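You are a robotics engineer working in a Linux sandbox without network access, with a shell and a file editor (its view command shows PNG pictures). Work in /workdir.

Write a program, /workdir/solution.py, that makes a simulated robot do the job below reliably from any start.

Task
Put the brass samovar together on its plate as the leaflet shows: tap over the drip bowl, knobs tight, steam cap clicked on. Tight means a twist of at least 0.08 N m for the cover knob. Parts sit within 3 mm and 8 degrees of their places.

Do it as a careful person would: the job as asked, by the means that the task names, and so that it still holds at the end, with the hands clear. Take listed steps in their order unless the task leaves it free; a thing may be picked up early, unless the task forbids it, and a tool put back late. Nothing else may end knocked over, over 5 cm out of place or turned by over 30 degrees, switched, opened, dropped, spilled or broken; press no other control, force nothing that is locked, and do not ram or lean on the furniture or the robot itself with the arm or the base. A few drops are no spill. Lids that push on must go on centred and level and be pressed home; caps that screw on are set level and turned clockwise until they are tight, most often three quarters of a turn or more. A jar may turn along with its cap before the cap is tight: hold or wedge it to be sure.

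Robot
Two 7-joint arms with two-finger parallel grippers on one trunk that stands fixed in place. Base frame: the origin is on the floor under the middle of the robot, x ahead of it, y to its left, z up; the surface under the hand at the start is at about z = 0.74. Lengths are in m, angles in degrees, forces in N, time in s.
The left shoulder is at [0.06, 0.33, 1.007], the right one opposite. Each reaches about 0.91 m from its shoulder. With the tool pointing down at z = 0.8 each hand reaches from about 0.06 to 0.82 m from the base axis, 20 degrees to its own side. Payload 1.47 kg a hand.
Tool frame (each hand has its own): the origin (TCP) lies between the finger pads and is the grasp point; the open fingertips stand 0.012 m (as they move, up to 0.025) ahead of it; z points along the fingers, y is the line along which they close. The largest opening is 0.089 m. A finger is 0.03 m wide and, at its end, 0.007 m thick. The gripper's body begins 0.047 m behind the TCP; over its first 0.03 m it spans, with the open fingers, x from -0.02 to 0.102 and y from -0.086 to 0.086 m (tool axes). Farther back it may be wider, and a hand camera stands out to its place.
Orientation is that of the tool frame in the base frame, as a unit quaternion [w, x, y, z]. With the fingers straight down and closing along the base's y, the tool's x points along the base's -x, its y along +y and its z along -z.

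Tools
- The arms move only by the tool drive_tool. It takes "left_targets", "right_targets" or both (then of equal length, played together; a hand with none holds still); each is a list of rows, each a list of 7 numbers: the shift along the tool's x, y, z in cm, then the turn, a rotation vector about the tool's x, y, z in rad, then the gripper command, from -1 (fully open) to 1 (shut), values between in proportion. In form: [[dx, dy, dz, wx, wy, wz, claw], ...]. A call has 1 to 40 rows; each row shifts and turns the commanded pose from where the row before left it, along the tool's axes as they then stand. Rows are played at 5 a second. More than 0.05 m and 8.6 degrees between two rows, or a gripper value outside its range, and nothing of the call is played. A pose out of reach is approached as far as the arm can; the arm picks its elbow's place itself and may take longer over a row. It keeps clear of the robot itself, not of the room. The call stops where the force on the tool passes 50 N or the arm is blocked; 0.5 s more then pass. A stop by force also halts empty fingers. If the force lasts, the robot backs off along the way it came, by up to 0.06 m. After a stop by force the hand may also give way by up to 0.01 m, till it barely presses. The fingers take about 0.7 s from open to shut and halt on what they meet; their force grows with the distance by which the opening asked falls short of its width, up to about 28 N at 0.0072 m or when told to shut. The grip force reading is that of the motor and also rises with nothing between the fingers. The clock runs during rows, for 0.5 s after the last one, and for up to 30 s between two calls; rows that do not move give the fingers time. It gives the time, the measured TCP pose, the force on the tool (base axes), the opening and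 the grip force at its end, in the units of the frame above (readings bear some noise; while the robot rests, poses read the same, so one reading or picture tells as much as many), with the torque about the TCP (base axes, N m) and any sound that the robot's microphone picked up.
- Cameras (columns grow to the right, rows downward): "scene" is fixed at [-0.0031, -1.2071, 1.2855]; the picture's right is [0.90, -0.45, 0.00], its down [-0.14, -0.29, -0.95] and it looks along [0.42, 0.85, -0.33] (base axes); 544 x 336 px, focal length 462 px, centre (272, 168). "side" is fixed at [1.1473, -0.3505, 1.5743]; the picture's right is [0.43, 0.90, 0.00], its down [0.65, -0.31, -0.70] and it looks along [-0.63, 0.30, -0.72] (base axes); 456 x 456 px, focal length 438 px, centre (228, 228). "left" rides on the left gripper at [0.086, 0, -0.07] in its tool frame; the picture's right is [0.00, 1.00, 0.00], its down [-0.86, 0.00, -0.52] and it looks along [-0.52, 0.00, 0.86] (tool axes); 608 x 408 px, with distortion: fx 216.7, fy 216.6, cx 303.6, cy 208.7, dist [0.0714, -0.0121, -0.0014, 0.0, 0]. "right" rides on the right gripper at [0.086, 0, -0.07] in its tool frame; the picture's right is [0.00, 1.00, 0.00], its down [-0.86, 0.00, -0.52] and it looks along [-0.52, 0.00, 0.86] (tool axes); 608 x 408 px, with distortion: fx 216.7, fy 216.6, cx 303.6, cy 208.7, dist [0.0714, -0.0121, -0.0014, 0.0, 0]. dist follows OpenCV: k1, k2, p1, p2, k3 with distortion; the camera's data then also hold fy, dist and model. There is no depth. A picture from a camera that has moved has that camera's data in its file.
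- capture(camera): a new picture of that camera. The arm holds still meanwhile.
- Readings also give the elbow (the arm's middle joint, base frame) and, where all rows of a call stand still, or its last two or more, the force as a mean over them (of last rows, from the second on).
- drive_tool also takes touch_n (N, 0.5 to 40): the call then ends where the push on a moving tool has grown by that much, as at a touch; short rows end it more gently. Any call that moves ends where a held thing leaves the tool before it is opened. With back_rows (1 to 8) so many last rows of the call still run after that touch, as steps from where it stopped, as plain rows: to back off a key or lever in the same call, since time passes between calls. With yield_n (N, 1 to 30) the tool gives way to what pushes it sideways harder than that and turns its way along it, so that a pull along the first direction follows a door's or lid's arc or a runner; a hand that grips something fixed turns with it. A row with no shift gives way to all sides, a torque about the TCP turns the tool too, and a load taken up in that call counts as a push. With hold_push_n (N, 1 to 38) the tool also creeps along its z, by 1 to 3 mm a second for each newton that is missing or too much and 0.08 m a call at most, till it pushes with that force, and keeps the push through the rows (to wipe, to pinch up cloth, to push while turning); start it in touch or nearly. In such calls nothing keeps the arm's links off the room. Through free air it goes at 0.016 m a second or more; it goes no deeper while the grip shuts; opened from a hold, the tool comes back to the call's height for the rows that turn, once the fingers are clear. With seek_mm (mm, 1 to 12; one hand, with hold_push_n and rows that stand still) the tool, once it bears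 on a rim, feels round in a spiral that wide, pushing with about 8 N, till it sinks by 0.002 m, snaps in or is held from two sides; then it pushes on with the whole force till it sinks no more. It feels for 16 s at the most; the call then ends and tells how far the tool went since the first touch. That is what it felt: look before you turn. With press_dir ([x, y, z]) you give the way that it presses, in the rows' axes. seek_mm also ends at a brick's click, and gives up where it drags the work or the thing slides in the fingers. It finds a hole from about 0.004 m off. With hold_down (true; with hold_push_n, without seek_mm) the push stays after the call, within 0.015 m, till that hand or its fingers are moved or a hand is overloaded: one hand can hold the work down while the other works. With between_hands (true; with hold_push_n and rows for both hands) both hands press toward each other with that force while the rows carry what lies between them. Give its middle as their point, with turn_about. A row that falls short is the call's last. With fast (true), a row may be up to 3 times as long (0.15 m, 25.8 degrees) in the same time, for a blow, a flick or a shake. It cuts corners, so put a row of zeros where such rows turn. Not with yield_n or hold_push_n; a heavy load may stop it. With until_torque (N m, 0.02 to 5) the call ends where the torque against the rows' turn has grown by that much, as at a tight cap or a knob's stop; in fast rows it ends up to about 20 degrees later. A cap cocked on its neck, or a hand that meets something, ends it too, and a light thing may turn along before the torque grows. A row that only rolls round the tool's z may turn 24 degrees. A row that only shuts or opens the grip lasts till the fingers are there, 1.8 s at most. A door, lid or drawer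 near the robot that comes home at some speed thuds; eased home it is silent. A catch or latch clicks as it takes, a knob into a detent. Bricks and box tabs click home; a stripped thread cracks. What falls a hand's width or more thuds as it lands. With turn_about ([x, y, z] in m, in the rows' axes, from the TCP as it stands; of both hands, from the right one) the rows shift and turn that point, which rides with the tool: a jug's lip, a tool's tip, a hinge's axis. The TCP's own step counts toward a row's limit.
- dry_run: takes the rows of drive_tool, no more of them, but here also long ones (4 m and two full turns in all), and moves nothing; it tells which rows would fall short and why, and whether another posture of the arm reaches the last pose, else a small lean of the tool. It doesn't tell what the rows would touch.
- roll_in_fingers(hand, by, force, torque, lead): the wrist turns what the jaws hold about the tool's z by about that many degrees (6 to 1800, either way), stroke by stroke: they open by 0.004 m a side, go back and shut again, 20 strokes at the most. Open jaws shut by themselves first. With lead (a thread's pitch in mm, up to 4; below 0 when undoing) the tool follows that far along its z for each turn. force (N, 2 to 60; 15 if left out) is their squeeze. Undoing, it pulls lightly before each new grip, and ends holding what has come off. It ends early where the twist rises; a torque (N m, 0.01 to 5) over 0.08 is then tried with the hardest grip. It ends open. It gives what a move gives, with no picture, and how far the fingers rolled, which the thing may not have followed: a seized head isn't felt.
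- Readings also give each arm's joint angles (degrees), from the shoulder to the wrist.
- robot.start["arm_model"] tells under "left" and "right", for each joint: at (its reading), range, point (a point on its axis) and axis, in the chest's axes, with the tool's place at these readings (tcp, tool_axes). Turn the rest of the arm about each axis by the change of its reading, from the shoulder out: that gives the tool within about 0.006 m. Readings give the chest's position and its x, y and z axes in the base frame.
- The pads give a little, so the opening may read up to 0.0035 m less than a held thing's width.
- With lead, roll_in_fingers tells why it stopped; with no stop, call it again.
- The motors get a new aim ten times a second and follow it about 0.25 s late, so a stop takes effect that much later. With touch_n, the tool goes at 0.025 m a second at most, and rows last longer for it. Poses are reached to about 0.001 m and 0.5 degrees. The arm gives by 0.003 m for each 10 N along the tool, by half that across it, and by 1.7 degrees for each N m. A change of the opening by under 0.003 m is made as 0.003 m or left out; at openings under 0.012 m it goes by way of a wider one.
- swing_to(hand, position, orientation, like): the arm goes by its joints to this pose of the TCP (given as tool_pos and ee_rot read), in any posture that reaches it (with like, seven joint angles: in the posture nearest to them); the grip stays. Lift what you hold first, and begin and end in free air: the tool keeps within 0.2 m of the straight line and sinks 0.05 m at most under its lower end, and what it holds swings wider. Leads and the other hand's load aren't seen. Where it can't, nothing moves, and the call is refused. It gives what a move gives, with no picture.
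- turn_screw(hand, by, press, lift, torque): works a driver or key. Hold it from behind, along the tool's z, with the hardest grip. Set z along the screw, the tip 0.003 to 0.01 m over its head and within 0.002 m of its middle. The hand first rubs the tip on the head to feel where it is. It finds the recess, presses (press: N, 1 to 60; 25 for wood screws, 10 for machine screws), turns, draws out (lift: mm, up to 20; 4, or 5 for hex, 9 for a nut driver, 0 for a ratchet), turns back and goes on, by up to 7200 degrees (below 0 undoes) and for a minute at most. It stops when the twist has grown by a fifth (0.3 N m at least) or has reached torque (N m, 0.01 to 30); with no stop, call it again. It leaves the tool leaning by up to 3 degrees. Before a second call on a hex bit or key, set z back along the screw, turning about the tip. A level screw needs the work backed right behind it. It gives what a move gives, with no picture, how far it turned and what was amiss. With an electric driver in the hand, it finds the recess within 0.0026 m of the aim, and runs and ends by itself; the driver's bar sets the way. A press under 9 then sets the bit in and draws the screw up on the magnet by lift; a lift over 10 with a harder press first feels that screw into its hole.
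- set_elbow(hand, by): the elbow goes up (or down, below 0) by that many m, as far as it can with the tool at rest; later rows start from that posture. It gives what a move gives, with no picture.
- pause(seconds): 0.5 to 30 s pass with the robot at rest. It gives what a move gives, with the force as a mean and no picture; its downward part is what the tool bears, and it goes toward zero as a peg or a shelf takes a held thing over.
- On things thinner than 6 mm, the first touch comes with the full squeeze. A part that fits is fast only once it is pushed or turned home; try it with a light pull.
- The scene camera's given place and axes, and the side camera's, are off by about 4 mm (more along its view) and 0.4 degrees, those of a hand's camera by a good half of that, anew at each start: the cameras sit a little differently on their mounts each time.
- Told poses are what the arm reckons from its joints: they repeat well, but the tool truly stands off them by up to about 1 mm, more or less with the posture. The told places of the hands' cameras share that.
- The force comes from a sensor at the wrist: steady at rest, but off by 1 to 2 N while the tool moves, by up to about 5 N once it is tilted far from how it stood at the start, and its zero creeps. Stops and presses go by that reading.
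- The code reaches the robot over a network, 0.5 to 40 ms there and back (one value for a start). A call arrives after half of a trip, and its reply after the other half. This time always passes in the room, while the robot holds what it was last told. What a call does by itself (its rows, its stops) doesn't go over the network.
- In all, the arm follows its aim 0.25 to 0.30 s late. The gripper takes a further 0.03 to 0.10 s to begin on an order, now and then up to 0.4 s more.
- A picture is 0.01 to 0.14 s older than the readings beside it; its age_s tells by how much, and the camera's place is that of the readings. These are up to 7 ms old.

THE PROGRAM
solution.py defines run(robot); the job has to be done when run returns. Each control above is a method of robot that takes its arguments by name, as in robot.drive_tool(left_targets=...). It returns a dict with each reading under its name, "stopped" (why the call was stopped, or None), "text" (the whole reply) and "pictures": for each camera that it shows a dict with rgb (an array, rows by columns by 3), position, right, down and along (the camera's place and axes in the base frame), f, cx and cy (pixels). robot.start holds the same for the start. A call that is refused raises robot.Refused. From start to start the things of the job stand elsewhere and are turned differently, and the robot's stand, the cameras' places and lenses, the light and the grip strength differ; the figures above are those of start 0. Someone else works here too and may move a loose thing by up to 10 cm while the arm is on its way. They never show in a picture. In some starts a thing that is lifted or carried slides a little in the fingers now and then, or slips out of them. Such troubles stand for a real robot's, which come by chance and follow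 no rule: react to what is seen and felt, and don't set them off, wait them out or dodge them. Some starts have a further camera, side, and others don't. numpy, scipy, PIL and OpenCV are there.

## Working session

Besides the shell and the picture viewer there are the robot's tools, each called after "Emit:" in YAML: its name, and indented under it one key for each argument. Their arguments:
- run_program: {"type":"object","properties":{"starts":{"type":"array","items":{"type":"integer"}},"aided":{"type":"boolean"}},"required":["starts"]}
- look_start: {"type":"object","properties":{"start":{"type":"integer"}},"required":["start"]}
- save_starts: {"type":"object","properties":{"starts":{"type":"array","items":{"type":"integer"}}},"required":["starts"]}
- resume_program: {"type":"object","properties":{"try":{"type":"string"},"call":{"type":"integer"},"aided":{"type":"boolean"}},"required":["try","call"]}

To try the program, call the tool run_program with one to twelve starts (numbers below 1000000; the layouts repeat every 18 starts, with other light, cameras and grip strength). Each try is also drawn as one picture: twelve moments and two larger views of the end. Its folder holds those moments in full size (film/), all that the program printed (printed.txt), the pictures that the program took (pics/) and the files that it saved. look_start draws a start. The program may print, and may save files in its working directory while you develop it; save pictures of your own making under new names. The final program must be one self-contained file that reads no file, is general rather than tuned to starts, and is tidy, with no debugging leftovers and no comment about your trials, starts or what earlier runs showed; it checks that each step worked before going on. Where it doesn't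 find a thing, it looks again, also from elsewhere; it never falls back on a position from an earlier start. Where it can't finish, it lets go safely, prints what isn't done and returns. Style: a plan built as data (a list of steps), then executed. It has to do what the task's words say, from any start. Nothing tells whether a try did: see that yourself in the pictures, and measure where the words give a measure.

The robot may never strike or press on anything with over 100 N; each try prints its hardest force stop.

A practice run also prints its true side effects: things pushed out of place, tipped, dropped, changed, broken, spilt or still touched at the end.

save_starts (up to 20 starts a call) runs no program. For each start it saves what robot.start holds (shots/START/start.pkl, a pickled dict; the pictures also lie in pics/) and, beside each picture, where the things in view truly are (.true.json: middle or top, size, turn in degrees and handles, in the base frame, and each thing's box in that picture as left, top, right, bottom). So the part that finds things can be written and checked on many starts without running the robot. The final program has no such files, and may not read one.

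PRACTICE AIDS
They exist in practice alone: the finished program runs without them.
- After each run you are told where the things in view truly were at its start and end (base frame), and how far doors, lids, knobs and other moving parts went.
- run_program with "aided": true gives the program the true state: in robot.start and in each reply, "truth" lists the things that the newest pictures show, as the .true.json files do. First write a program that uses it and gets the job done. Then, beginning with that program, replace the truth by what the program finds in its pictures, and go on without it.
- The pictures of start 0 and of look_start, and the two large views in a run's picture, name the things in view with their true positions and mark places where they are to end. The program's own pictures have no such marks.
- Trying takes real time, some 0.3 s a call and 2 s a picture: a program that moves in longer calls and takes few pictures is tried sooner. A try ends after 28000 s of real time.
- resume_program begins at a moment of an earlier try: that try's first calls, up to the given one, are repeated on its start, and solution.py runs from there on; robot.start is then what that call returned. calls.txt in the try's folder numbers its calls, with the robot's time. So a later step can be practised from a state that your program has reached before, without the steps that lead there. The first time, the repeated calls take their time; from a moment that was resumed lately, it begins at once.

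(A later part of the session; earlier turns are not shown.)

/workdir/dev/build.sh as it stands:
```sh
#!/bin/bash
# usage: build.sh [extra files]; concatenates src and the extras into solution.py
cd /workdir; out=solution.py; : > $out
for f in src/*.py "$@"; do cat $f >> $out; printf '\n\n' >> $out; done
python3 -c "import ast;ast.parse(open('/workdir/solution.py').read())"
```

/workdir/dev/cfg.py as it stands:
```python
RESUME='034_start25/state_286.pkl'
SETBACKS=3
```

```bash
cd /workdir; cat src/g_arm.py; cat dev/go.sh dev/x2.py dev/off.py dev/ed.py dev/lg.sh
```

```text
# ---------------------------------------------------------------- moving one arm

JOINT_EFFORT = np.array([2, 2, 2, 2, 2, 2, 1]) / 400


class Link:
    """The robot and its latest readings."""

    def __init__(self, robot):
        self.robot = robot
        self.readings = robot.start
        self.sounds = []

    def call(self, control, **arguments):
        try:
            self.readings = getattr(self.robot, control)(**arguments)
        except self.robot.Refused as refusal:
            raise Refusal(f'{control} was refused: {refusal}') from None
        self.sounds.append(self.readings.get('heard') or '')
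        return self.readings


class Arm:
    """One arm with its hand and camera, and the thing that it holds (load)."""

    def __init__(self, link, room, side):
        self.link, self.room, self.side = link, room, side
        start = link.readings
        self.chain = Chain(start['arm_model'][side], pose(np.transpose(start['chest axes']), start['chest position']))
        self.shoulder = self.chain.points[1]
        self.outward = np.sign(self.shoulder[1])
        self.other = None
        self.rng = np.random.default_rng(1)
        self.claw = -1.0
        self.load = self.in_hand = self.held_at = None
        self.camera = Camera(MOUNT)
        self.aim, self.trail = self.tool, []
        self.rest = min(self.chain.solve((shift(0.28, 0.36 * self.outward, 1.14) @ turn(X, 180))[None], 8)[0], key=self.chain.strain)

    def reading(self, name):
        return np.array(self.link.readings[f'{self.side}_{name}'], float)

    @property
    def tool(self):
        return pose(Rotation.from_quat(self.reading('ee_rot'), scalar_first=True).as_matrix(), self.reading('tool_pos'))

    @property
    def joints(self):
        return self.reading('joint angles')

    @property
    def gap(self):
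        return round(float(self.reading('finger_gap')), 3)

    # ---- what it takes up room with

    def hand_and_load(self):
        hand = hand_balls(self.gap)
        if self.load is None:
            return hand
        skin = apply(self.in_hand, self.load.kind.skin)
        return np.r_[hand, np.c_[skin, np.zeros(len(skin))]]

    def body(self, joints=None):
        """All its balls in the base frame."""
        tools, limbs = self.chain.limbs((self.joints if joints is None else joints)[None])
        hand = self.hand_and_load()
        return np.r_[self.column(), np.c_[limbs[0], Chain.LIMB_RADII], np.c_[apply(tools[0], hand[:, :3]), hand[:, 3]]]

    def column(self):
        return np.array([(*self.shoulder - Z * drop, 0.08) for drop in (0.08, 0.16, 0.24)])

    def limb_clearance(self, joints, others, skip=()):
        """How far the arm's links keep from the room, and they and the hand's bulk from the robot itself."""
        tools, limbs = self.chain.limbs(joints)
        hand = apply_each(tools, HAND_BULK[:, :3])
        own = np.linalg.norm(hand[:, :, None] - limbs[:, None, :10], axis=-1) - HAND_BULK[:, 3:] - Chain.LIMB_RADII[:10]
        middles, radii = np.concatenate([limbs, hand], 1), np.r_[Chain.LIMB_RADII, HAND_BULK[:, 3]]
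        return np.minimum.reduce([self.room.clearance(limbs[:, 3:], radii[3:13], [self.load, *skip]), own.min((1, 2)),
                                  ball_clearance(middles[:, 9:], radii[9:], self.column()),
                                  ball_clearance(limbs, radii[:13], others)])

    def clearance(self, joints):
        """The least distance of the whole arm and its load from the room, itself and the other arm."""
        hand, others = self.hand_and_load(), self.other.body()
        middles = apply_each(self.chain.forward(joints)[0], hand[:, :3])
        return np.minimum.reduce([self.limb_clearance(joints, others), ball_clearance(middles, hand[:, 3], others),
                                  self.room.clearance(middles, hand[:, 3], [self.load], self.room.ceiling)])

    # ---- long moves, by the joints

    def waypoints(self, ends, count):
        """Postures that a way between two postures may lead over: mostly higher and nearer to the shoulder."""
        tools = self.chain.forward(ends)[0]
        home, back = unit((self.shoulder - tools[:, :3, 3]) * (1, 1, 0)), -tools[:, :3, 2]
        raised, rng = [], self.rng
        for start, bend in ((Z, home), (back, Z), (unit(Y * self.outward + Z), home)):
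            joints = ends
            for length in (0.04, 0.09, 0.15, 0.22, 0.3):
                targets = tools.copy()
                targets[:, :3, 3] += length * (start + 2 * length * bend)
                joints, good = self.chain.follow(joints, targets)
                raised += list(joints[good])
        raised += [end - np.eye(7)[1] * back for end in ends for back in (15, 35)]
        mixed = ends[0] + rng.uniform(0, 1, (count, 1)) * (ends[1] - ends[0])
        mixed += rng.uniform(0, 0.7, (count, 1)) * (Chain.EASY - mixed) * (0, 1, 1, 1, 1, 1, 0)
        mixed += rng.normal(0, 14, (count, 7)) - np.eye(7)[1] * rng.uniform(0, 40, (count, 1))
        found = np.clip(np.r_[raised + self.trail[-6:] * (count < 20), mixed], self.chain.low + 10, self.chain.high - 10)
        return found[self.clearance(found) > 0.025]

    def stretch(self, a, b):
        """Postures on the straight way from a to b, close enough for nothing to slip between them."""
        return np.linspace(a, b, int(abs(b - a) @ (0.7, 0.7, 0.5, 0.5, 0.3, 0.3, 0.15) / 1.1) + 3)

    def route(self, goal, counts):
        """The corners of a free way to the goal posture, or None."""
        nodes = np.array([self.joints, goal])
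        wanted = self.clearance(nodes)
        wanted = np.minimum(wanted - 0.3 * abs(wanted), 0.022)
        tilts = self.load_tilts(nodes)
        free = {}

        def passable(i, j):
            if (i, j) not in free:
                way = self.stretch(nodes[i], nodes[j])
                tips = self.chain.forward(way)[0]
                need = np.minimum(0.022, (wanted + 0.1 * distance(tips[:, None], ends)).min(1))
                free[i, j] = self.load_tilts(way).max() < tilts.max() + 25 and all(
                    np.all(self.clearance(way[part]) > need[part] - 1e-3) for part in (slice(1, None, 4), slice(None)))
            return free[i, j]

        ends = self.chain.forward(nodes)[0]
        for count in counts:
            if count:
                nodes = np.r_[nodes, self.waypoints(nodes[:2], count)]
            lengths = cdist(nodes, nodes, 'euclidean', w=(2, 2, 1, 1, 0.5, 0.5, 0.25)) + 40
            for _ in range(4 * count + 1):
                tolls = 6 * np.bincount([end for leg, good in free.items() if not good for end in leg], minlength=len(nodes))
                costs = lengths + tolls + tolls[:, None]
                for leg, good in free.items():
                    costs[leg] = lengths[leg] * good
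                before = dijkstra(costs, indices=0, return_predecessors=True)[1]
                if before[1] < 0:
                    break
                way = [1]
                while way[0]:
                    way.insert(0, before[way[0]])
                if all(passable(i, j) for i, j in zip(way, way[1:])):
                    return nodes[way[1:]]
        return None

    def load_tilts(self, joints):
        """How far a big load leans in these postures."""
        if self.load is None or self.load.kind.shape.radius < 0.045:
            return np.zeros(len(joints))
        return np.degrees(np.arccos(np.clip((self.chain.forward(joints)[0] @ self.in_hand)[:, 2, 2], -1, 1)))

    def swing(self, goal, splits=3):
        """Go straight in joint space, in legs that bend and sag little and that the robot accepts."""
        if abs(goal - self.joints).max() < 1:
            return
        way = np.linspace(self.joints, goal, 21)
        tools = self.chain.forward(way)[0]
        places = tools[:, :3, 3]
        bend = np.linalg.norm(places - np.linspace(places[0], places[-1], 21), axis=1).max()
        reply = None
        if not splits or bend < 0.15 and places[:, 2].min() > places[[0, -1], 2].min() - 0.035:
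            orientation = Rotation.from_matrix(tools[-1, :3, :3]).as_quat(scalar_first=True)
            with suppress(Refusal):
                reply = self.link.call('swing_to', hand=self.side, position=places[-1].tolist(),
                                       orientation=orientation.tolist(), like=goal.tolist())
        if reply is None:
            if not splits:
                raise Refusal(f'the {self.side} arm would not swing that way')
            self.swing(way[10], splits - 1)
            self.swing(goal, splits - 1)
            return
        self.aim = self.tool if reply['stopped'] else tools[-1]
        self.carry()
        if reply['stopped']:
            raise Setback(f"the {self.side} arm was stopped: {reply['stopped']}")

    def reach_any(self, joints, costs, margin=0.025):
        """Travel to the cheapest of these postures that keeps clear and has a free way to it; its number, or None."""
        order = np.argsort(costs + self.chain.strain(joints) + self.effort(joints))
        failed = []
        for batch in np.array_split(order, len(order) // 60 + 1):
            for number in batch[self.clearance(joints[batch]) > margin] if len(batch) else ():
                if any(abs(joints[number] - other).max() < 25 for other in failed):
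                    continue
                corners = self.route(joints[number], (0, 12, 40) if len(joints) > 5 else (0, 12, 30, 60, 90))
                if corners is not None:
                    with suppress(Refusal):
                        for corner in corners:
                            self.trail.append(self.joints)
                            self.swing(corner)
                        return number
                failed.append(joints[number])
                if len(failed) == 6:
                    return None
        return None

    def retire(self):
        return abs(self.joints - self.rest).max() < 2 or self.reach_any(self.rest[None], np.zeros(1), 0.01) is not None

    def effort(self, joints):
        return abs(joints - self.joints) @ JOINT_EFFORT

    # ---- short moves, along straight lines

    def drive(self, poses, **options):
        """Lead the tool through these poses; why it was stopped, if it was."""
        for first in range(0, len(poses), 40):
            rows, aim = [], self.aim
            for target in poses[first:first + 40]:
                # Rows count to a tenth of a millimetre; what one leaves over goes into the next.
                step = inverse(aim) @ target
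                move, twist = step[:3, 3].round(4), rotation_vector(step).round(4)
                rows.append(np.r_[100 * move, twist, self.claw].tolist())
                aim = aim @ shift(move) @ spin(twist)
            stopped = self.link.call('drive_tool', **{f'{self.side}_targets': rows}, **options)['stopped']
            self.aim = self.tool if stopped else aim
            self.carry()
            if stopped:
                return stopped
        return None

    def line(self, start, end, step):
        return between(start, end, int(max(distance(start, end) / step, angle_between(start, end) / 6)) + 1)

    def glide(self, target, step=0.015, **options):
        return self.drive(self.line(self.aim, target, step), **options)

    def move(self, target, step=0.015):
        """Glide to a target through what should be free air."""
        if self.glide(target, step) or distance(self.tool, target) > 0.004:
            self.aim = self.tool
            raise Setback(f'the {self.side} hand did not get where it was sent')

    def support(self):
        """The upward force on the hand at rest."""
        self.link.call('pause', seconds=0.5)
        return self.reading('wrist_force')[2]

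    def wriggle_down(self):
        """Go a step down with a small circling motion."""
        circle = np.array([(0.7, 0, -0.3), (0, 0.7, -0.6), (-0.7, 0, -0.9), (0, -0.7, -1.2), (0, 0, -1.5)]) * MM
        return self.drive([shift(offset) @ self.aim for offset in circle])

    def unload(self):
        """Stop pressing down."""
        self.glide(shift(Z * (self.tool - self.aim)[2, 3]) @ self.aim)

    def postures(self, tools):
        """The postures in which the arm would pass through these tool poses, as far as it can."""
        joints, found = self.joints[None], []
        for tool in tools:
            joints, good = self.chain.follow(joints, tool[None], least_agility=0.016)
            if not good[0]:
                break
            found.append(joints[0])
        return np.reshape(found, (-1, 7))

    def set_gap(self, gap):
        """Drive the fingers to this opening; 0 grips."""
        self.claw = float(np.clip(1 - 2 * gap / OPEN, -1, 1))
        self.drive(self.aim[None])

    def grip(self, width):
        """Shut the fingers on something this wide."""
        before = self.gap
        self.set_gap(0)
        if abs(self.gap + 0.0005 - width) > min(0.004, width * 0.7):
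            self.set_gap(before)
            raise Setback(f'the {self.side} fingers did not meet what they were to hold')

    def carry(self):
        """Keep track of the load, and of its loss."""
        thing = self.load
        if thing is not None:
            thing.at = self.tool @ self.in_hand
            if self.gap < max(self.held_at - 0.012, self.held_at / 3):
                self.load = None
                thing.lose()
                raise Setback(f'the {thing.name} slipped out of the fingers')

    # ---- its camera

    def picture(self):
        return self.link.robot.capture(camera=self.side)['pictures'][self.side]

    def fingers(self):
        pad = shift(0, self.gap / 2, fingertip(self.gap))
        return [Thing('finger', KINDS['pad'], self.tool @ turn(Z, angle) @ pad) for angle in (0, 180)]

    def bulk(self):
        """Its balls without those of the fingers and the load."""
        body = self.body()
        return body[body[:, 3] > 0.005]

    def view(self, picture=None):
        view = View(picture or self.picture(), self.camera, self.tool)
        mask_hand(view, self.gap)
        view.fingers, view.balls = self.other.fingers(), self.other.bulk()
        return view

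    def aimed(self, eye, target, up):
        """The tool pose that puts the camera at eye, with target a little above the picture's middle."""
        along = unit(np.subtract(target, eye))
        return frame(-np.asarray(up), along, eye) @ turn(X, -15) @ inverse(self.camera.mount)

    def look_at(self, points, reach, elevations, unlike=(), through=()):
        """A view of these points from about this far, from another side than the eyes in unlike; None if there is none."""
        middle = points.mean(0)
        things = [t for t in self.room.known() if t not in through] + self.other.fingers()
        bulk, targets, costs = self.other.bulk(), [], []
        for elevation, azimuth in product(elevations, range(0, 360, 20)):
            way = apply(turn(Z, azimuth) @ turn(Y, -elevation), X)
            shown = in_sight(middle + reach * way, points, things, bulk).mean()
            alike = max([abs(way @ unit(eye[:3, 3] - middle)) for eye in unlike], default=0)
            if shown > 0.25 and alike < 0.88:
                for roll, farther in product(range(0, 360, 60), (1, 1.35, 1.8)):
                    targets.append(self.aimed(middle + farther * reach * way, middle, apply(turn(way, roll), Z)))
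                    costs.append(10 * (1 - shown) + 6 * alike ** 2 + 4 * (farther - 1) + abs(elevation - elevations[0]) / 25)
        best = np.argsort(costs)[:700]
        if not len(best):
            return None
        joints, which = self.chain.solve(np.array(targets)[best], 2)
        return self.view() if self.reach_any(joints, np.array(costs)[best][which]) is not None else None
#!/bin/bash
# usage: go.sh RESUME|None SETBACKS [extra]
cd /workdir; r=$1; [ "$r" != None ] && r="'$r'"; printf "RESUME=$r\nSETBACKS=$2\n" > dev/cfg.py; shift; shift; dev/build.sh dev/h.py dev/cfg.py dev/x1.py "$@"
RESUME='009_start8/state_164.pkl'
def run(robot):
    B=begin(robot,RESUME); a=B.arms[0]; out=[]
    print(list(robot.start.keys()))
    moves=[[0]*6]*3+[[0,.05,0,0,0,0]]*3+[[0,-.05,0,0,0,0]]*3+[[.2,0,0,0,0,0],[-.2,0,0,0,0,0],[0,0,-.2,0,0,0],[0,0,.2,0,0,0],[0,1,0,0,0,0],[0,-1,0,0,0,0],[0,0,-1,0,0,0],[0,0,1,0,0,0],[0]*6,[0,.02,0,0,0,0],[0,.02,0,0,0,0],[0,-.04,0,0,0,0]]
    for m in moves:
        r=B.link.call('drive_tool',left_targets=[m+[a.claw]])
        c=B.link.robot.capture(camera='left')
        out.append((m,a.tool,a.joints,c['pictures']['left'],{k:v for k,v in c.items() if k!='pictures'}, list(r.get('pictures',{}))))
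    print(out[-1][4:],r['text'])
    pickle.dump((out,dump_state(B)),open('noise.pkl','wb'))
from ov import *
exec(compile(open('/workdir/dev/h.py').read(),'/workdir/dev/h.py','exec'))
class Kin:
    """kinematic stand-in for the robot"""
    Refused=KeyError
    def __init__(s,readings,model,n=0):
        s.base=pickle.load(open('../shots/0/start.pkl','rb')); s.start=dict(s.base,**readings); s.start['arm_model']=model; s.model=model; s.r=dict(s.start,stopped=None); s.n=n; s.t=0; s.calls=0; s.B=None
    def arm(s,h): return s.B.arms[h=='right']
    def put(s,h,q):
        T=s.arm(h).chain.forward(q[None])[0][0]; s.r=dict(s.r); s.r[h+'_joint angles']=q; s.r[h+'_tool_pos']=T[:3,3]; s.r[h+'_ee_rot']=Rotation.from_matrix(T[:3,:3]).as_quat(scalar_first=True); s.calls+=1; return s.r
    def swing_to(s,hand,position,orientation,like):
        s.t+=.6+abs(np.array(like)-s.r[hand+'_joint angles']).max()/50; return s.put(hand,np.array(like))
    def drive_tool(s,**k):
        h='left' if 'left_targets' in k else 'right'; a=s.arm(h); q=np.array(s.r[h+'_joint angles']); T=a.chain.forward(q[None])[0][0]
        for r in k[h+'_targets']:
            T=T@pose(spin(r[3:6])[:3,:3],np.array(r[:3])/100); q,g=a.chain.follow(q[None],T[None]); q=q[0]; s.t+=.2
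            if not g[0]: s.bad=getattr(s,'bad',0)+1
        s.t+=.5; s.r=dict(s.r); s.r[h+'_finger_gap']=max(OPEN*(1-r[6])/2,getattr(s,'width',0) if r[6]>.99 else 0); return s.put(h,q)
    def capture(s,camera): s.pics=getattr(s,'pics',0)+1; return s.base
def restore(path):
    S=pickle.load(open('../runs/'+path,'rb')); V=None
    if isinstance(S,tuple): S,names,V=S
    k=Kin(S['readings'],S['model'],S['n']); B=k.B=Fitter(k); load_state(B,S)
    if V is None: return B
    out=[]
    for d in V:
        v=View.__new__(View); v.__dict__.update(d); del v.__dict__['bustle']; v.camera=Camera(**d['camera']); v.fingers=[Thing('finger',KINDS['pad'],f) for f in d['fingers']]; out.append(v)
    N={t.name:t for t in B.room.things}
    return B,[N[n] for n in names],out
def sub(p,a,b,n=1):
    p='/workdir/'+p; s=open(p).read(); assert a in s,(p,a); assert n==0 or s.count(a)==n,(p,a,s.count(a)); open(p,'w').write(s.replace(a,b))
def between_marks(p,a,b,new):
    p='/workdir/'+p; s=open(p).read(); i=s.index(a); j=s.index(b,i) if b else len(s); open(p,'w').write(s[:i]+new+s[j:])
#!/bin/bash
# usage: lg.sh run [from] [to] : compact log
f=$(ls -d /workdir/runs/$1/log.txt /workdir/runs/$1_*/log.txt 2>/dev/null | head -1)
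awk -v a=${2:-0} -v b=${3:-99999} '$1+0>0{n=$1+0} n>=a&&n<=b' $f | grep -v -e ' capture ' -e 'TEXT' | sed -e 's/ r[0-9]* / /; s/swing_to/sw/; s/drive_tool/dr/; s/, /,/g; s/  */ /g; s/-0\.0,/0,/g; s/0\.0,/0,/g; s/stopped in row \([0-9]*\).*: the force.*asked/STOP\1/; s/{.fast.: True} //' | cut -c1-${W:-170}
```

```bash
cd /workdir; cat dev/h.py dev/x1.py dev/x3.py; cat > /tmp/m.py <<'E'
import sys,cv2,numpy as np,glob
run=sys.argv[1]; ims=[]
for n in sys.argv[2:]:
    f=[g for g in glob.glob(f'/workdir/runs/{run}/pics/{int(n):03d}_*.png')][0]
    im=cv2.imread(f); cv2.putText(im,f.split('/')[-1],(5,15),0,.5,(0,255,255)); ims.append(im)
while len(ims)%2: ims.append(ims[0]*0)
cv2.imwrite('/workdir/v/a.png',np.vstack([np.hstack(ims[i:i+2]) for i in range(0,len(ims),2)]))
E
cp /tmp/m.py dev/mont.py; sed -n 95,180p runs/036_start56/calls.txt | tr '\n' ';' | sed 's/ s / /g; s/swing_to/sw/g; s/drive_tool/dr/g; s/capture/CAP/g'; echo; sed -n 165,212p runs/036_start46/calls.txt | tr '\n' ';' | sed 's/ s / /g; s/swing_to/sw/g; s/drive_tool/dr/g; s/capture/CAP/g'
```

```text
# ---- practice harness
import pickle, time, os, sys, json, traceback
from PIL import Image
TRUE_NAMES={'keyhole plate':'plate','samovar foot':'foot','drip bowl':'bowl','samovar tank':'tank','tap lever':'lever','fire tube':'tube','tank cover':'cover','side handle':'handle','chimney crown':'crown','little teapot':'pot','little teapot top':'lid','cover knob':'knob','steam cap':'cap'}
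LIMIT=9000
class Enough(BaseException): pass
class Spy:
    def __init__(s, robot, n=0):
        s.r=robot; s.n=n; s.start=robot.start; s.Refused=robot.Refused; s.log=open('log.txt','a'); s.truth=None; s.t0=time.time()
    def __getattr__(s, name):
        def call(**k):
            try: r=getattr(s.r,name)(**k)
            except s.Refused as e:
                print('REFUSED',name,np.round(k.get('like',0)),e,file=s.log,flush=True); raise
            s.n+=1
            if time.time()-s.t0>LIMIT: raise Enough
            if r.get('truth'): s.truth=r['truth']
            side=k.get('hand') or k.get('camera') or ('left' if 'left_targets' in k else 'right')
            o={a:b for a,b in k.items() if not a.endswith('targets') and a not in('position','orientation','like','hand','camera')}
            rows=k.get(side+'_targets'); d=f"{len(rows)}x{np.round(np.sum(rows,0)[:6],2).tolist()} c{rows[-1][6]:.2f}" if rows else ''
            g=lambda n:r.get(side+'_'+n)
            print(s.n,f"t{r.get('clock')} r{time.time()-s.t0:.0f}",name,side,d,o or '',*([] if name=='capture' else [g('tool_pos'),*([np.round(g('joint angles')).astype(int).tolist()] if name=='swing_to' else []),'F',g('wrist_force'),'M',g('moment'),'gap',g('finger_gap'),g('grasp_force'),(r.get('stopped') or '').split(';')[0],{a:b for a,b in r.items() if 'sound' in a or 'heard' in a} or '']),file=s.log,flush=True)
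            if name in('roll_in_fingers',) or 'seek_mm' in k or r.get('stopped') or 'click' in r.get('text','') or 'thud' in r.get('text',''): print('   TEXT',[l for l in r['text'].split('\n') if not l.startswith(('left_','right_','chest','clock','left joints','right joints','stopped in row'))],file=s.log,flush=True)
            return r
        return call
OLD=['foot','drip bowl','tank','tap lever','left handle','right handle','fire tube','cover','steam cap','left knob','right knob','crown','teapot','teapot top']
def dump_state(B):
    return dict(things={t.name:t.at for t in B.room.things},last={t.name:t.last for t in B.room.things},counter=B.room.counter,seated={n:t.name for n,t in B.seated.items()},steps=set(B.done),
        arms=[dict(rest=a.rest,claw=a.claw,cam=a.camera.__dict__,load=a.load and a.load.name,in_hand=a.in_hand,held_at=a.held_at,aim=a.aim) for a in B.arms],n=B.link.robot.n,
        readings={k:v for k,v in B.link.readings.items() if k!='pictures'},model=B.link.robot.model)
def load_state(B,S):
    N={t.name:t for t in B.room.things}
    for n,a in S['things'].items(): N[n].at=a; N[n].last=S.get('last',{}).get(n)
    B.room.counter=B.board.at[1,3]+.61
    if 'done' in S:
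        B.seated.update({OLD[k]:N[n] for k,n in sorted(S['done'].items())}); B.done={('survey',),('clear',)}|{('put',OLD[k]) for k in S['done']}
    else:
        B.seated={k:N[n] for k,n in S['seated'].items()}; B.done=set(S['steps'])
    for a,d in zip(B.arms,S['arms']):
        a.claw=d['claw']; a.camera.__dict__.update(d['cam']); a.load=N.get(d['load']); a.in_hand=d['in_hand']; a.held_at=d.get('held_at',a.gap); a.aim=d.get('aim',a.aim)
def checkpoint(B,tag):
    pickle.dump(dump_state(B),open(f'state_{B.link.robot.n}.pkl','wb')); print(f'== {tag} at call {B.link.robot.n} clock {B.link.readings["clock"]} real {time.time()-B.link.robot.t0:.0f}',flush=True)
    print('==',tag,file=B.link.robot.log,flush=True)
def draw(things,v,others,c,r,n=330):
    d=unit(c-v.eye[:3,3]); u=unit(np.cross(d,Z if abs(d[2])<.95 else -v.eye[:3,1])); w=np.cross(u,d); F=pose(np.array([u,w,-d]).T,c); res=2*r/n
    j,i=np.meshgrid(np.arange(n)-n/2+.5,np.arange(n)-n/2+.5); uv=v.project(apply(F,np.stack([j*res,-i*res,0*j],-1))).astype(np.float32)-.5
    im=cv2.remap((255*(v.rgb/255.)**.7).astype(np.uint8),uv[...,0],uv[...,1],cv2.INTER_CUBIC); D=np.linalg.norm(c-v.eye[:3,3])
    for t,col in zip(things,[(255,0,0),(0,60,255),(0,200,0),(255,0,255)]*5):
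        pts,_=t.kind.shape.edges(apply(inverse(t.at),v.eye[:3,3]),res*5); pts=apply(t.at,pts); pts=pts[v.sees(pts,[o for o in others if o.name!=t.name])]
        q=apply(inverse(F),pts); q=q[:,:2]*(D/(D-q[:,2]))[:,None]/res*[1,-1]+n/2
        for a,b in q.astype(int):
            if 0<=a<n-1 and 0<=b<n-1: im[b:b+2,a:a+2]=col
    return im
def pack(v): return dict(v.__dict__,camera=v.camera.__dict__,fingers=[f.at for f in v.fingers],grains={},tints={},bustle=None)
def snap(B,tag,things,views,c=None,r=None):
    t=things[0]; c=t.middle if c is None else c; r=r or t.kind.shape.radius*1.25+.008; os.makedirs('dbg',exist_ok=True); name=f'dbg/{B.link.robot.n:03d}_{tag}'
    Image.fromarray(np.concatenate([draw(things,v,B.room.known(),c,r) for v in views],1)).save(name+'.png')
    pickle.dump((dump_state(B),[t.name for t in things],[pack(v) for v in views]),open(name+'.pkl','wb'))
def against_truth(B,thing):
    T=[t for t in B.link.robot.truth or [] if TRUE_NAMES.get(t['name'])==thing.kind.name]
    if not T: return ''
    t=min(T,key=lambda t:np.linalg.norm(thing.middle-t['centre']))
    return f"true-mine {((t['centre']-thing.middle)*1000).round(1)} tilt {t['tilt']}/{tilt_of(thing.at):.1f} yaw {t['yaw']+90}/{heading(thing.at[:3,0]):.1f}"
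def hook(cls,name,after):
    f=getattr(cls,name)
    def g(self,*a,**k):
        r=f(self,*a,**k); after(self,r,*a,**k); return r
    setattr(cls,name,g)
def note(B,*a): print('   #',*a,file=B.link.robot.log,flush=True)
def trace(B,tag,things,views,value):
    if not views: return
    snap(B,tag+'_'+things[0].kind.name,things,views)
    note(B,tag,things[0].name,np.round(value,2),*[against_truth(B,t) for t in things])
def stepper(name):
    f=getattr(Fitter,name)
    def g(self,*a):
        B=self; print('==',name,*a,file=B.link.robot.log,flush=True); c=time.process_time()
        if B.link.robot.n and not B.inner:
            pickle.dump(dump_state(B),open(f'state_{B.link.robot.n}.pkl','wb'))
        n=B.link.robot.n; B.inner+=1
        try: return f(self,*a)
        except Setback as e:
            note(B,'SETBACK',e); raise
        except Exception as e:
            note(B,'BUG',e); traceback.print_exc(file=sys.stdout); raise
        finally:
            B.inner-=1; print(f'[{name} {" ".join(a)} {n}-{B.link.robot.n} t{B.link.readings["clock"]:.0f} r{time.time()-B.link.robot.t0:.0f} c{time.process_time()-c:.0f}]',end=' ',flush=True)
    setattr(Fitter,name,g)
def hooks():
    Fitter.inner=0
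    hook(Bench,'examine',lambda B,r,t,*a:trace(B,'examine',[t],r[1],[r[0],B.appraise(t,r[1]) if r[1] else 0]))
    hook(Mover,'sight',lambda B,r,arm,seat,views:trace(B,'sight',[arm.load]+[B.seated[seat.guide or seat.base]]*(seat.base!='board'),views,r))
    hook(Fitter,'sits',lambda B,r,t,seat,proud,views:(trace(B,'sits',[t],views,[r,borne_out(t,views,B.room.known())]),off:=inverse(B.goal(seat))@nearest_alike(t.kind,t.at,B.goal(seat)),note(B,'off',(off[:3,3]*1000).round(1),round(tilt_of(off),1),round(heading(off[:3,0]),1))))
    hook(Mover,'lower',lambda B,r,arm,seat,nudge:note(B,'lower',r,((arm.load.at-B.goal(seat))[:3,3]*1000).round(1)))
    hook(Mover,'plan',lambda B,r,t,seat:note(B,'plan',t.name,'seat' if r[0] is seat else f'LAY-BY {r[0].at[:3,3].round(2)} tilt {tilt_of(r[0].at):.0f}',len(r[1]),r[1][0].arm.side,round(r[1][0].cost,1)))
    hook(Mover,'come_near',lambda B,r,t,ways:note(B,'near',t.name,r.arm.side,r.hold.centre,'lean',round(180-tilt_of(r.at@r.grip)),'in part',round(180-tilt_of(r.grip))))
    hook(Fitter,'stroke',lambda B,r,*a:note(B,'stroke',round(r,3),a[2]))
    for n in('survey','clear','put','click','tighten','inspect'): stepper(n)
def begin(robot,resume=None):
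    S=resume and pickle.load(open(f'/workdir/runs/{resume}','rb'))
    spy=Spy(robot,S['n'] if S else 0)
    spy.model=S['model'] if S else robot.start['arm_model']
    spy.start=dict(S['readings'] if S else {},**{**robot.start,'arm_model':spy.model})
    B=Fitter(spy); hooks()
    if S: load_state(B,S)
    return B
def run(robot):
    B=begin(robot,RESUME); count=[0]; w=Mover.withdraw
    def withdraw(s):
        count[0]+=1
        if count[0]>SETBACKS: raise Enough
        w(s)
    Mover.withdraw=withdraw
    if RESUME and 'prepare' in globals(): prepare(B)
    try: print('LEFT',B.work(PLAN))
    except Enough: print('ENOUGH',[s for s in PLAN if s not in B.done][:1])
    except Exception: traceback.print_exc(file=sys.stdout)
    checkpoint(B,'end')
STOP_AFTER=('click','steam cap')
PLAN[PLAN.index(STOP_AFTER)+1:]=[]
95 174.0 sw;96 174.0 CAP;97 177.4 sw;98 177.4 CAP;99 186.5 dr;100 189.2 sw;101 189.3 CAP;102 190.9 dr;103 192.5 dr;104 193.5 dr;105 195.1 dr;106 196.2 sw;107 197.7 sw;108 200.2 sw;109 203.4 sw;110 203.5 CAP;111 206.4 sw;112 209.4 sw;113 209.4 CAP;114 212.2 sw;115 216.3 sw;116 216.4 CAP;117 220.7 sw;118 220.8 CAP;119 222.2 sw;120 222.3 CAP;121 229.5 sw;122 229.5 CAP;123 232.2 sw;124 232.3 CAP;125 236.2 CAP;126 240.3 sw;127 240.3 CAP;128 252.4 sw;129 255.2 sw;130 255.3 CAP;131 257.8 sw;132 260.7 sw;133 260.7 CAP;134 263.4 sw;135 266.2 sw;136 266.2 CAP;137 268.9 sw;138 269.0 CAP;139 281.6 sw;140 284.4 sw;141 284.4 CAP;142 287.0 sw;143 289.8 sw;144 289.9 CAP;145 292.6 sw;146 295.4 sw;147 295.4 CAP;148 298.1 sw;149 298.2 CAP;150 310.8 sw;151 313.7 sw;152 313.7 CAP;153 316.2 sw;154 319.2 sw;155 319.2 CAP;156 322.0 sw;157 324.8 sw;158 324.8 CAP;159 327.5 sw;160 327.6 CAP;161 340.5 sw;162 343.4 sw;163 343.4 CAP;164 346.0 sw;165 348.8 sw;166 348.8 CAP;167 351.6 sw;168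 354.3 sw;169 354.4 CAP;170 357.0 sw;171 357.0 CAP;172 368.8 sw;173 371.7 sw;174 371.8 CAP;175 374.3 sw;176 377.2 sw;177 377.2 CAP;178 380.1 sw;
165 270.8 sw;166 272.4 sw;167 274.6 sw;168 277.4 sw;169 277.4 CAP;170 277.4 CAP;171 280.1 dr;172 281.1 pause;173 284.0 dr;174 284.9 dr;175 286.3 dr;176 286.3 CAP;177 286.3 CAP;178 291.4 sw;179 294.3 sw;180 294.4 CAP;181 297.6 sw;182 297.6 CAP;183 301.0 dr;184 303.7 sw;185 303.7 CAP;186 304.9 dr;187 306.4 dr;188 307.9 dr;189 309.4 dr;190 311.9 sw;191 313.0 sw;192 316.5 sw;193 316.5 CAP;194 316.6 CAP;195 318.8 dr;196 319.8 pause;197 323.7 dr;198 324.4 dr;199 325.4 dr;200 326.9 dr;201 326.9 CAP;202 326.9 CAP;203 330.3 sw;204 332.4 sw;205 333.9 sw;206 333.9 CAP;207 337.2 sw;208 337.2 CAP;209 365.8 dr;210 368.1 sw;211 368.1 CAP;212 369.5 dr;
```

```bash
cd /workdir; cp -r src src_bak4; cp solution.py dev/tidy_036.py; printf "STOP_AFTER=('put','right handle')\nPLAN[PLAN.index(STOP_AFTER)+1:]=[]\n" > dev/x3.py; dev/go.sh None 2 dev/x3.py; python dev/mont.py 036_start56 96 98 101 110 113 116
```

```text
Traceback (most recent call last):
  File "/workdir/dev/mont.py", line 4, in <module>
    f=[g for g in glob.glob(f'/workdir/runs/{run}/pics/{int(n):03d}_*.png')][0]
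      ~~~~~~~~~~~~~~~~~~~~~~~~~~~~~~~~~~~~~~~~~~~~~~~~~~~~~~~~~~~~~~~~~~~~~~^^^
IndexError: list index out of range
```

View /workdir/v/a.png

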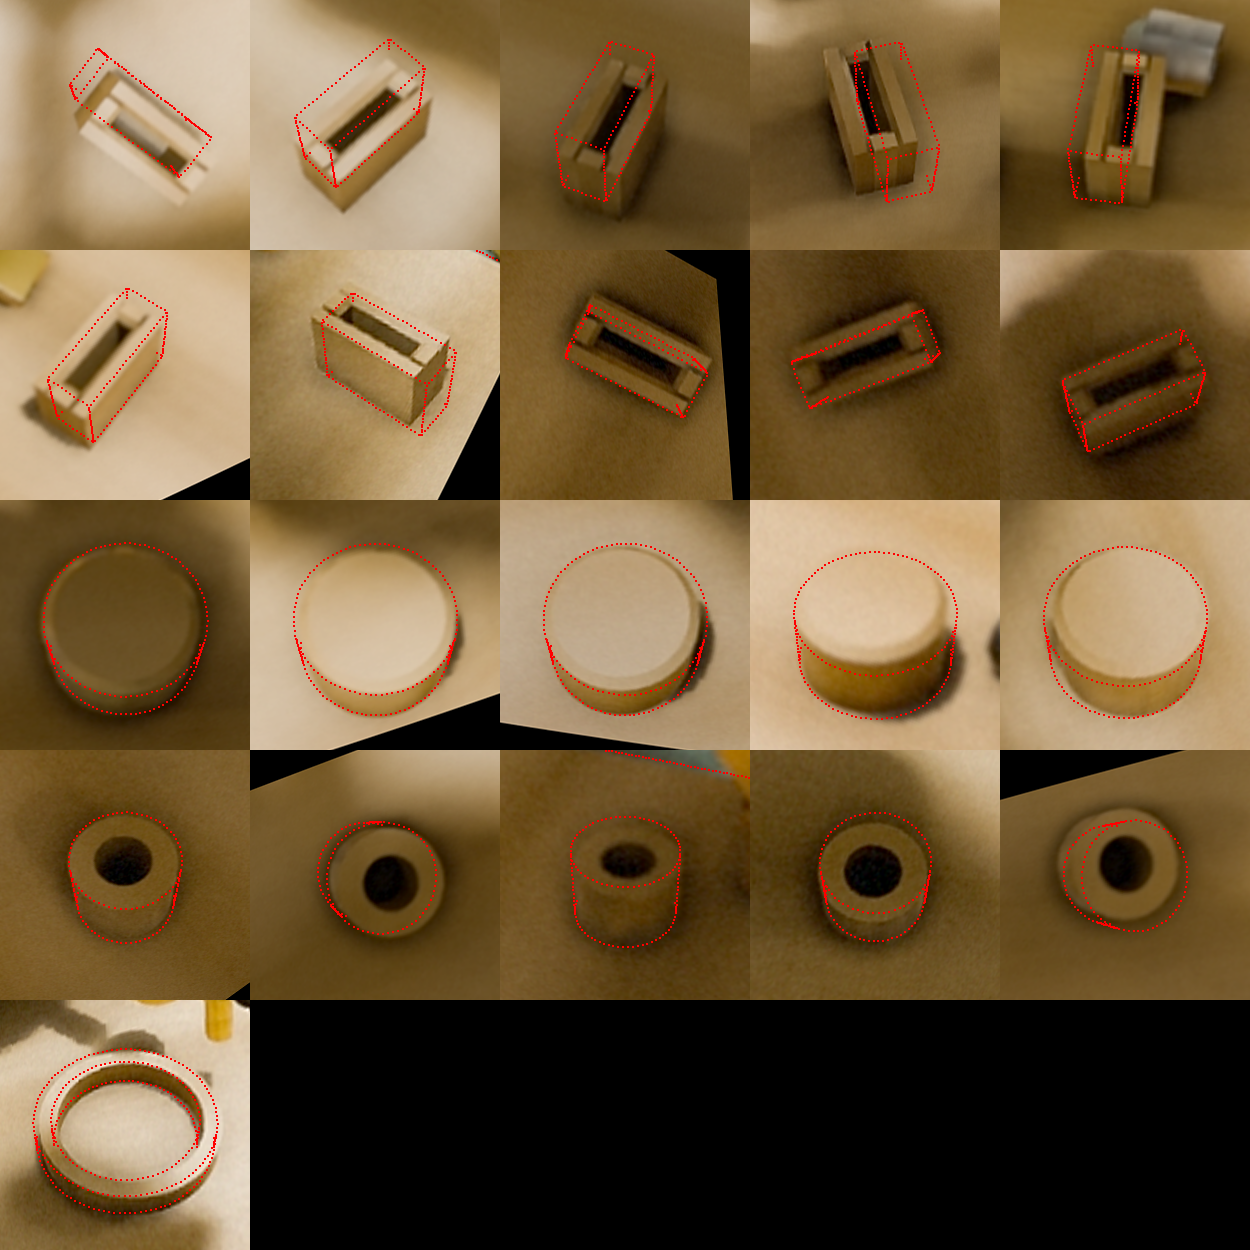

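Emit:
run_program:
  starts: [46,56]
  aided: true

```text
start 46: the program ran to its end; ended at 579 s after 338 calls; force stops 0; side effects: none; picture: runs/037_start46/film.png
truly, at the start (base frame, m): keyhole plate middle [0.583, -0.02, 0.757], turned -90.0 degrees; samovar foot middle [0.48, 0.14, 0.777], turned -90.0 degrees; drip bowl middle [0.429, 0.244, 0.769], turned -176.0 degrees; samovar tank middle [0.7, 0.235, 0.814], turned -96.0 degrees; tap lever middle [0.513, 0.457, 0.765], turned -21.0 degrees; fire tube middle [0.568, 0.417, 0.822], turned 174.0 degrees; tank cover middle [0.495, -0.205, 0.763], turned -90.0 degrees; side handle middle [0.65, 0.386, 0.766], turned 108.0 degrees; side handle middle [0.586, -0.414, 0.768], turned 127.0 degrees; chimney crown middle [0.62, -0.17, 0.77], turned -90.0 degrees; little teapot middle [0.67, -0.274, 0.786], turned 167.0 degrees; little teapot top middle [0.71, -0.16, 0.767], turned -90.0 degrees; cover knob middle [0.502, -0.437, 0.763], turned 74.0 degrees; cover knob middle [0.66, -0.379, 0.763], turned -47.0 degrees; steam cap middle [0.687, -0.418, 0.76], turned 30.0 degrees; samovar parts board middle [0.58, -0.02, 0.756], turned -90.0 degrees
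truly, at the end (base frame, m): keyhole plate middle [0.583, -0.02, 0.757], turned -90.0 degrees; samovar foot middle [0.63, -0.02, 0.781], turned -104.0 degrees; drip bowl middle [0.52, -0.021, 0.773], turned 109.0 degrees; samovar tank middle [0.602, -0.02, 0.857], turned -89.0 degrees; tap lever middle [0.541, -0.021, 0.86], turned -89.0 degrees; fire tube middle [0.568, 0.417, 0.822], turned 174.0 degrees; tank cover middle [0.495, -0.205, 0.763], turned -90.0 degrees; side handle middle [0.632, -0.099, 0.899], turned -89.0 degrees; side handle middle [0.629, 0.059, 0.899], turned 91.0 degrees; chimney crown middle [0.62, -0.17, 0.77], turned -90.0 degrees; little teapot middle [0.67, -0.274, 0.786], turned 167.0 degrees; little teapot top middle [0.71, -0.16, 0.767], turned -90.0 degrees; cover knob middle [0.502, -0.437, 0.763], turned 74.0 degrees; cover knob middle [0.66, -0.379, 0.763], turned -47.0 degrees; steam cap middle [0.687, -0.418, 0.76], turned 30.0 degrees; churn crank middle [0.33, 0.626, 1.026], turned to 0.0 degrees (shut 0.0, open 360.0)
truly, parts that move: churn crank turns from 0 (shut) to 360 (open) degrees: 0 at the start, 0 to 0 on the way, 0 at the end
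[survey  0-35 t48 r127 c76] [clear  35-35 t48 r127 c0] [put foot 35-59 t113 r184 c7] [put drip bowl 59-84 t148 r228 c6] [put tank 84-114 t191 r279 c8] [put tap lever 114-142 t228 r318 c4] [put left handle 142-167 t268 r363 c8] [put right handle 167-289 t497 r695 c113] put right handle: the handle 2 could not be lined up
[inspect  302-307 t526 r725 c2] [put right handle 307-336 t572 r788 c7] LEFT []
== end at call 338 clock 578.7 real 792

start 56: the program ran to its end; ended at 450 s after 254 calls; force stops 0; side effects: samovar board is still touched; picture: runs/037_start56/film.png
truly, at the start (base frame, m): keyhole plate middle [0.633, -0.07, 0.757], turned -90.0 degrees; samovar foot middle [0.631, 0.156, 0.777], turned -101.0 degrees; drip bowl middle [0.463, 0.212, 0.769], turned 120.0 degrees; samovar tank middle [0.863, 0.149, 0.791], turned 18.0 degrees; tap lever middle [0.579, 0.256, 0.777], turned -17.0 degrees; fire tube middle [0.699, 0.33, 0.822], turned 148.0 degrees; tank cover middle [0.529, -0.255, 0.763], turned -94.0 degrees; side handle middle [0.61, 0.376, 0.75], turned 72.0 degrees; side handle middle [0.667, -0.484, 0.757], turned -90.0 degrees; chimney crown middle [0.67, -0.22, 0.77], turned -90.0 degrees; little teapot middle [0.73, -0.355, 0.786], turned -80.0 degrees; little teapot top middle [0.76, -0.21, 0.767], turned -90.0 degrees; cover knob middle [0.548, -0.434, 0.763], turned -80.0 degrees; cover knob middle [0.566, -0.552, 0.75], turned -130.0 degrees; steam cap middle [0.642, -0.41, 0.76], turned 24.0 degrees; samovar parts board middle [0.63, -0.07, 0.756], turned -90.0 degrees
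truly, at the end (base frame, m): keyhole plate middle [0.633, -0.07, 0.757], turned -90.0 degrees; samovar foot middle [0.68, -0.071, 0.781], turned 171.0 degrees; drip bowl middle [0.569, -0.07, 0.773], turned 90.0 degrees; samovar tank middle [0.652, -0.071, 0.857], turned -90.0 degrees; tap lever middle [0.591, -0.071, 0.86], turned -90.0 degrees; fire tube middle [0.699, 0.33, 0.822], turned 148.0 degrees; tank cover middle [0.529, -0.255, 0.763], turned -94.0 degrees; side handle middle [0.61, 0.376, 0.75], turned 72.0 degrees; side handle middle [0.681, 0.008, 0.899], turned 90.0 degrees; chimney crown middle [0.67, -0.22, 0.77], turned -90.0 degrees; little teapot middle [0.73, -0.355, 0.786], turned -80.0 degrees; little teapot top middle [0.76, -0.21, 0.767], turned -90.0 degrees; cover knob middle [0.548, -0.434, 0.763], turned -80.0 degrees; cover knob middle [0.566, -0.552, 0.75], turned -130.0 degrees; steam cap middle [0.642, -0.41, 0.76], turned 24.0 degrees; dill bunch middle [0.76, 0.651, 0.876], turned -85.0 degrees
truly, parts that move: churn crank turns from 0 (shut) to 360 (open) degrees: 0 at the start, 0 to 0 on the way, 0 at the end
[survey  0-42 t90 r175 c100] [clear  42-42 t90 r175 c0] [put foot 42-66 t128 r223 c8] [put drip bowl 66-93 t170 r276 c10] [put tank 93-148 t269 r396 c31] [put tap lever 148-179 t331 r468 c20] [put left handle 179-207 t374 r522 c6] [put right handle 207-218 t391 r543 c3] put right handle: the fingers met something on their way to the handle 2
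[inspect  220-225 t403 r558 c2] [put right handle 225-236 t420 r579 c3] put right handle: the fingers met something on their way to the handle 2
[inspect  238-243 t433 r593 c2] [put right handle 243-254 t450 r615 c3] put right handle: the fingers met something on their way to the handle 2
ENOUGH [('put', 'right handle')]
== end at call 254 clock 450.3 real 615
```

```bash
cd /workdir/dev; W=200 ./lg.sh 037_start56 207 254 | grep -v ' sw '; ls ../runs/037_start56/dbg | tail -12; ls ../runs/036_start56/pics | grep png | tr '\n' ' '
```

```text
 # sits handle 1 [1. 0.66] true-mine [ 0.6 0.5 -0.3] tilt 4/1.0 yaw 180.0/89.9
 # off [ 0.4 -0.4 1.2] 1.3 0.4
== put right handle
 # examine handle 2 [1. 0.59] true-mine [-0.4 0.6 0.6] tilt 64/63.5 yaw 162.0/71.8
 # plan handle 2 seat 6 left 8.7
214 t385.9 dr left 1x[0,0,0,0,0,0.0] c-0.30 [0.6068,0.3827,0.85] F [-0.5,0.5,0.6] M [-0.05,-0.05,0.0] gap 0.0581 0.0 
 # near handle 2 left (20.7,0,26.6) lean 9 in part 55
217 t388.9 dr left 2x[-0.01,0.01,2.8,0,0,0.0] c-0.30 [0.6183,0.3985,0.7875] F [-0.4,0.1,0.6] M [0.01,-0.06,0.02] gap 0.0581 0.1 
218 t390.6 dr left 5x[0,0,2.2,0,0,0.0] c-0.30 {'touch_n': 4} [0.6172,0.3962,0.7713] F [-0.7,0.8,1.6] M [-0.05,-0.07,0.01] gap 0.0581 0.0 STOP5 
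 # SETBACK the fingers met something on their way to the handle 2
219 t393.4 dr left 11x[-0.75,0.02,-4.94,0,0,0.0] c-0.30 {'touch_n': 6} [0.6169,0.3966,0.821] F [-0.2,0,0.6] M [0.01,-0.04,0.01] gap 0.0581 0.2 
== inspect
== put right handle
 # examine handle 2 [1. 0.58] true-mine [-0.5 0.5 0.6] tilt 64/63.7 yaw 162.0/72.4
 # plan handle 2 seat 6 left 11.4
232 t415.9 dr left 1x[0,0,0,0,0,0.0] c-0.30 [0.6074,0.3831,0.8504] F [-0.7,0.6,0.4] M [-0.07,-0.08,0.01] gap 0.0581 0.0 
 # near handle 2 left (20.7,0,26.6) lean 9 in part 55
235 t418.8 dr left 2x[-0.04,0,2.79,0,0,0.0] c-0.30 [0.6179,0.3987,0.7869] F [-0.2,0.5,0.4] M [-0.05,-0.03,0.02] gap 0.0581 0.2 
236 t420.5 dr left 5x[0,0,2.2,0,0,0.0] c-0.30 {'touch_n': 4} [0.6169,0.3963,0.7711] F [-0.3,-0.2,1.2] M [-0.02,-0.07,0.0] gap 0.0581 1.0 STOP5 
 # SETBACK the fingers met something on their way to the handle 2
237 t423.4 dr left 11x[-0.77,0.03,-4.94,0,0,0.0] c-0.30 {'touch_n': 6} [0.6174,0.3964,0.8215] F [-0.2,0,0.2] M [0.01,-0.03,0.01] gap 0.0581 0.1 
== inspect
== put right handle
 # examine handle 2 [1. 0.59] true-mine [-0.3 0.4 0.6] tilt 64/63.8 yaw 162.0/72.1
 # plan handle 2 seat 6 left 14.6
250 t445.6 dr left 1x[0,0,0,0,0,0.0] c-0.30 [0.6077,0.3828,0.85] F [-0.9,0.3,0.4] M [-0.03,-0.11,0.03] gap 0.0581 0.1 
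 # near handle 2 left (20.7,0,26.6) lean 9 in part 55
253 t448.5 dr left 2x[0.01,0.01,2.8,0,0,0.0] c-0.30 [0.6182,0.3993,0.7872] F [-0.2,0,0.7] M [0.02,-0.04,0.02] gap 0.0581 0.1 
254 t450.3 dr left 5x[0,0,2.2,0,0,0.0] c-0.30 {'touch_n': 4} [0.6172,0.3967,0.771] F [-1.2,0.8,1.6] M [-0.05,-0.08,0.01] gap 0.0581 0.0 STOP5 
 # SETBACK the fingers met something on their way to the handle 2
== end
185_examine_handle.pkl
185_examine_handle.png
199_sight_handle.pkl
199_sight_handle.png
207_sits_handle.pkl
207_sits_handle.png
213_examine_handle.pkl
213_examine_handle.png
231_examine_handle.pkl
231_examine_handle.png
249_examine_handle.pkl
249_examine_handle.png
000_left.png 000_right.png 000_scene.png 000_side.png 004_right.png 008_left.png 012_right.png 014_right.png 016_right.png 019_right.png 021_right.png 023_right.png 027_left.png 031_left.png 033_left.png 035_left.png 037_left.png 040_left.png 044_left.png 047_left.png 051_left.png 055_left.png 057_left.png 061_left.png 070_right.png 071_left.png 079_left.png 080_right.png 085_right.png 087_right.png 091_right.png 102_left.png 103_right.png 111_right.png 112_left.png 115_left.png 117_left.png 121_left.png 131_left.png 135_right.png 138_left.png 141_left.png 143_left.png 145_left.png 147_left.png 148_left.png 151_left.png 155_left.png 158_right.png 162_left.png 164_left.png 168_left.png 171_right.png 174_left.png 177_left.png 180_left.png 184_right.png 187_left.png 189_left.png 193_left.png 196_right.png 199_left.png 201_left.png 205_left.png 208_right.png 
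```

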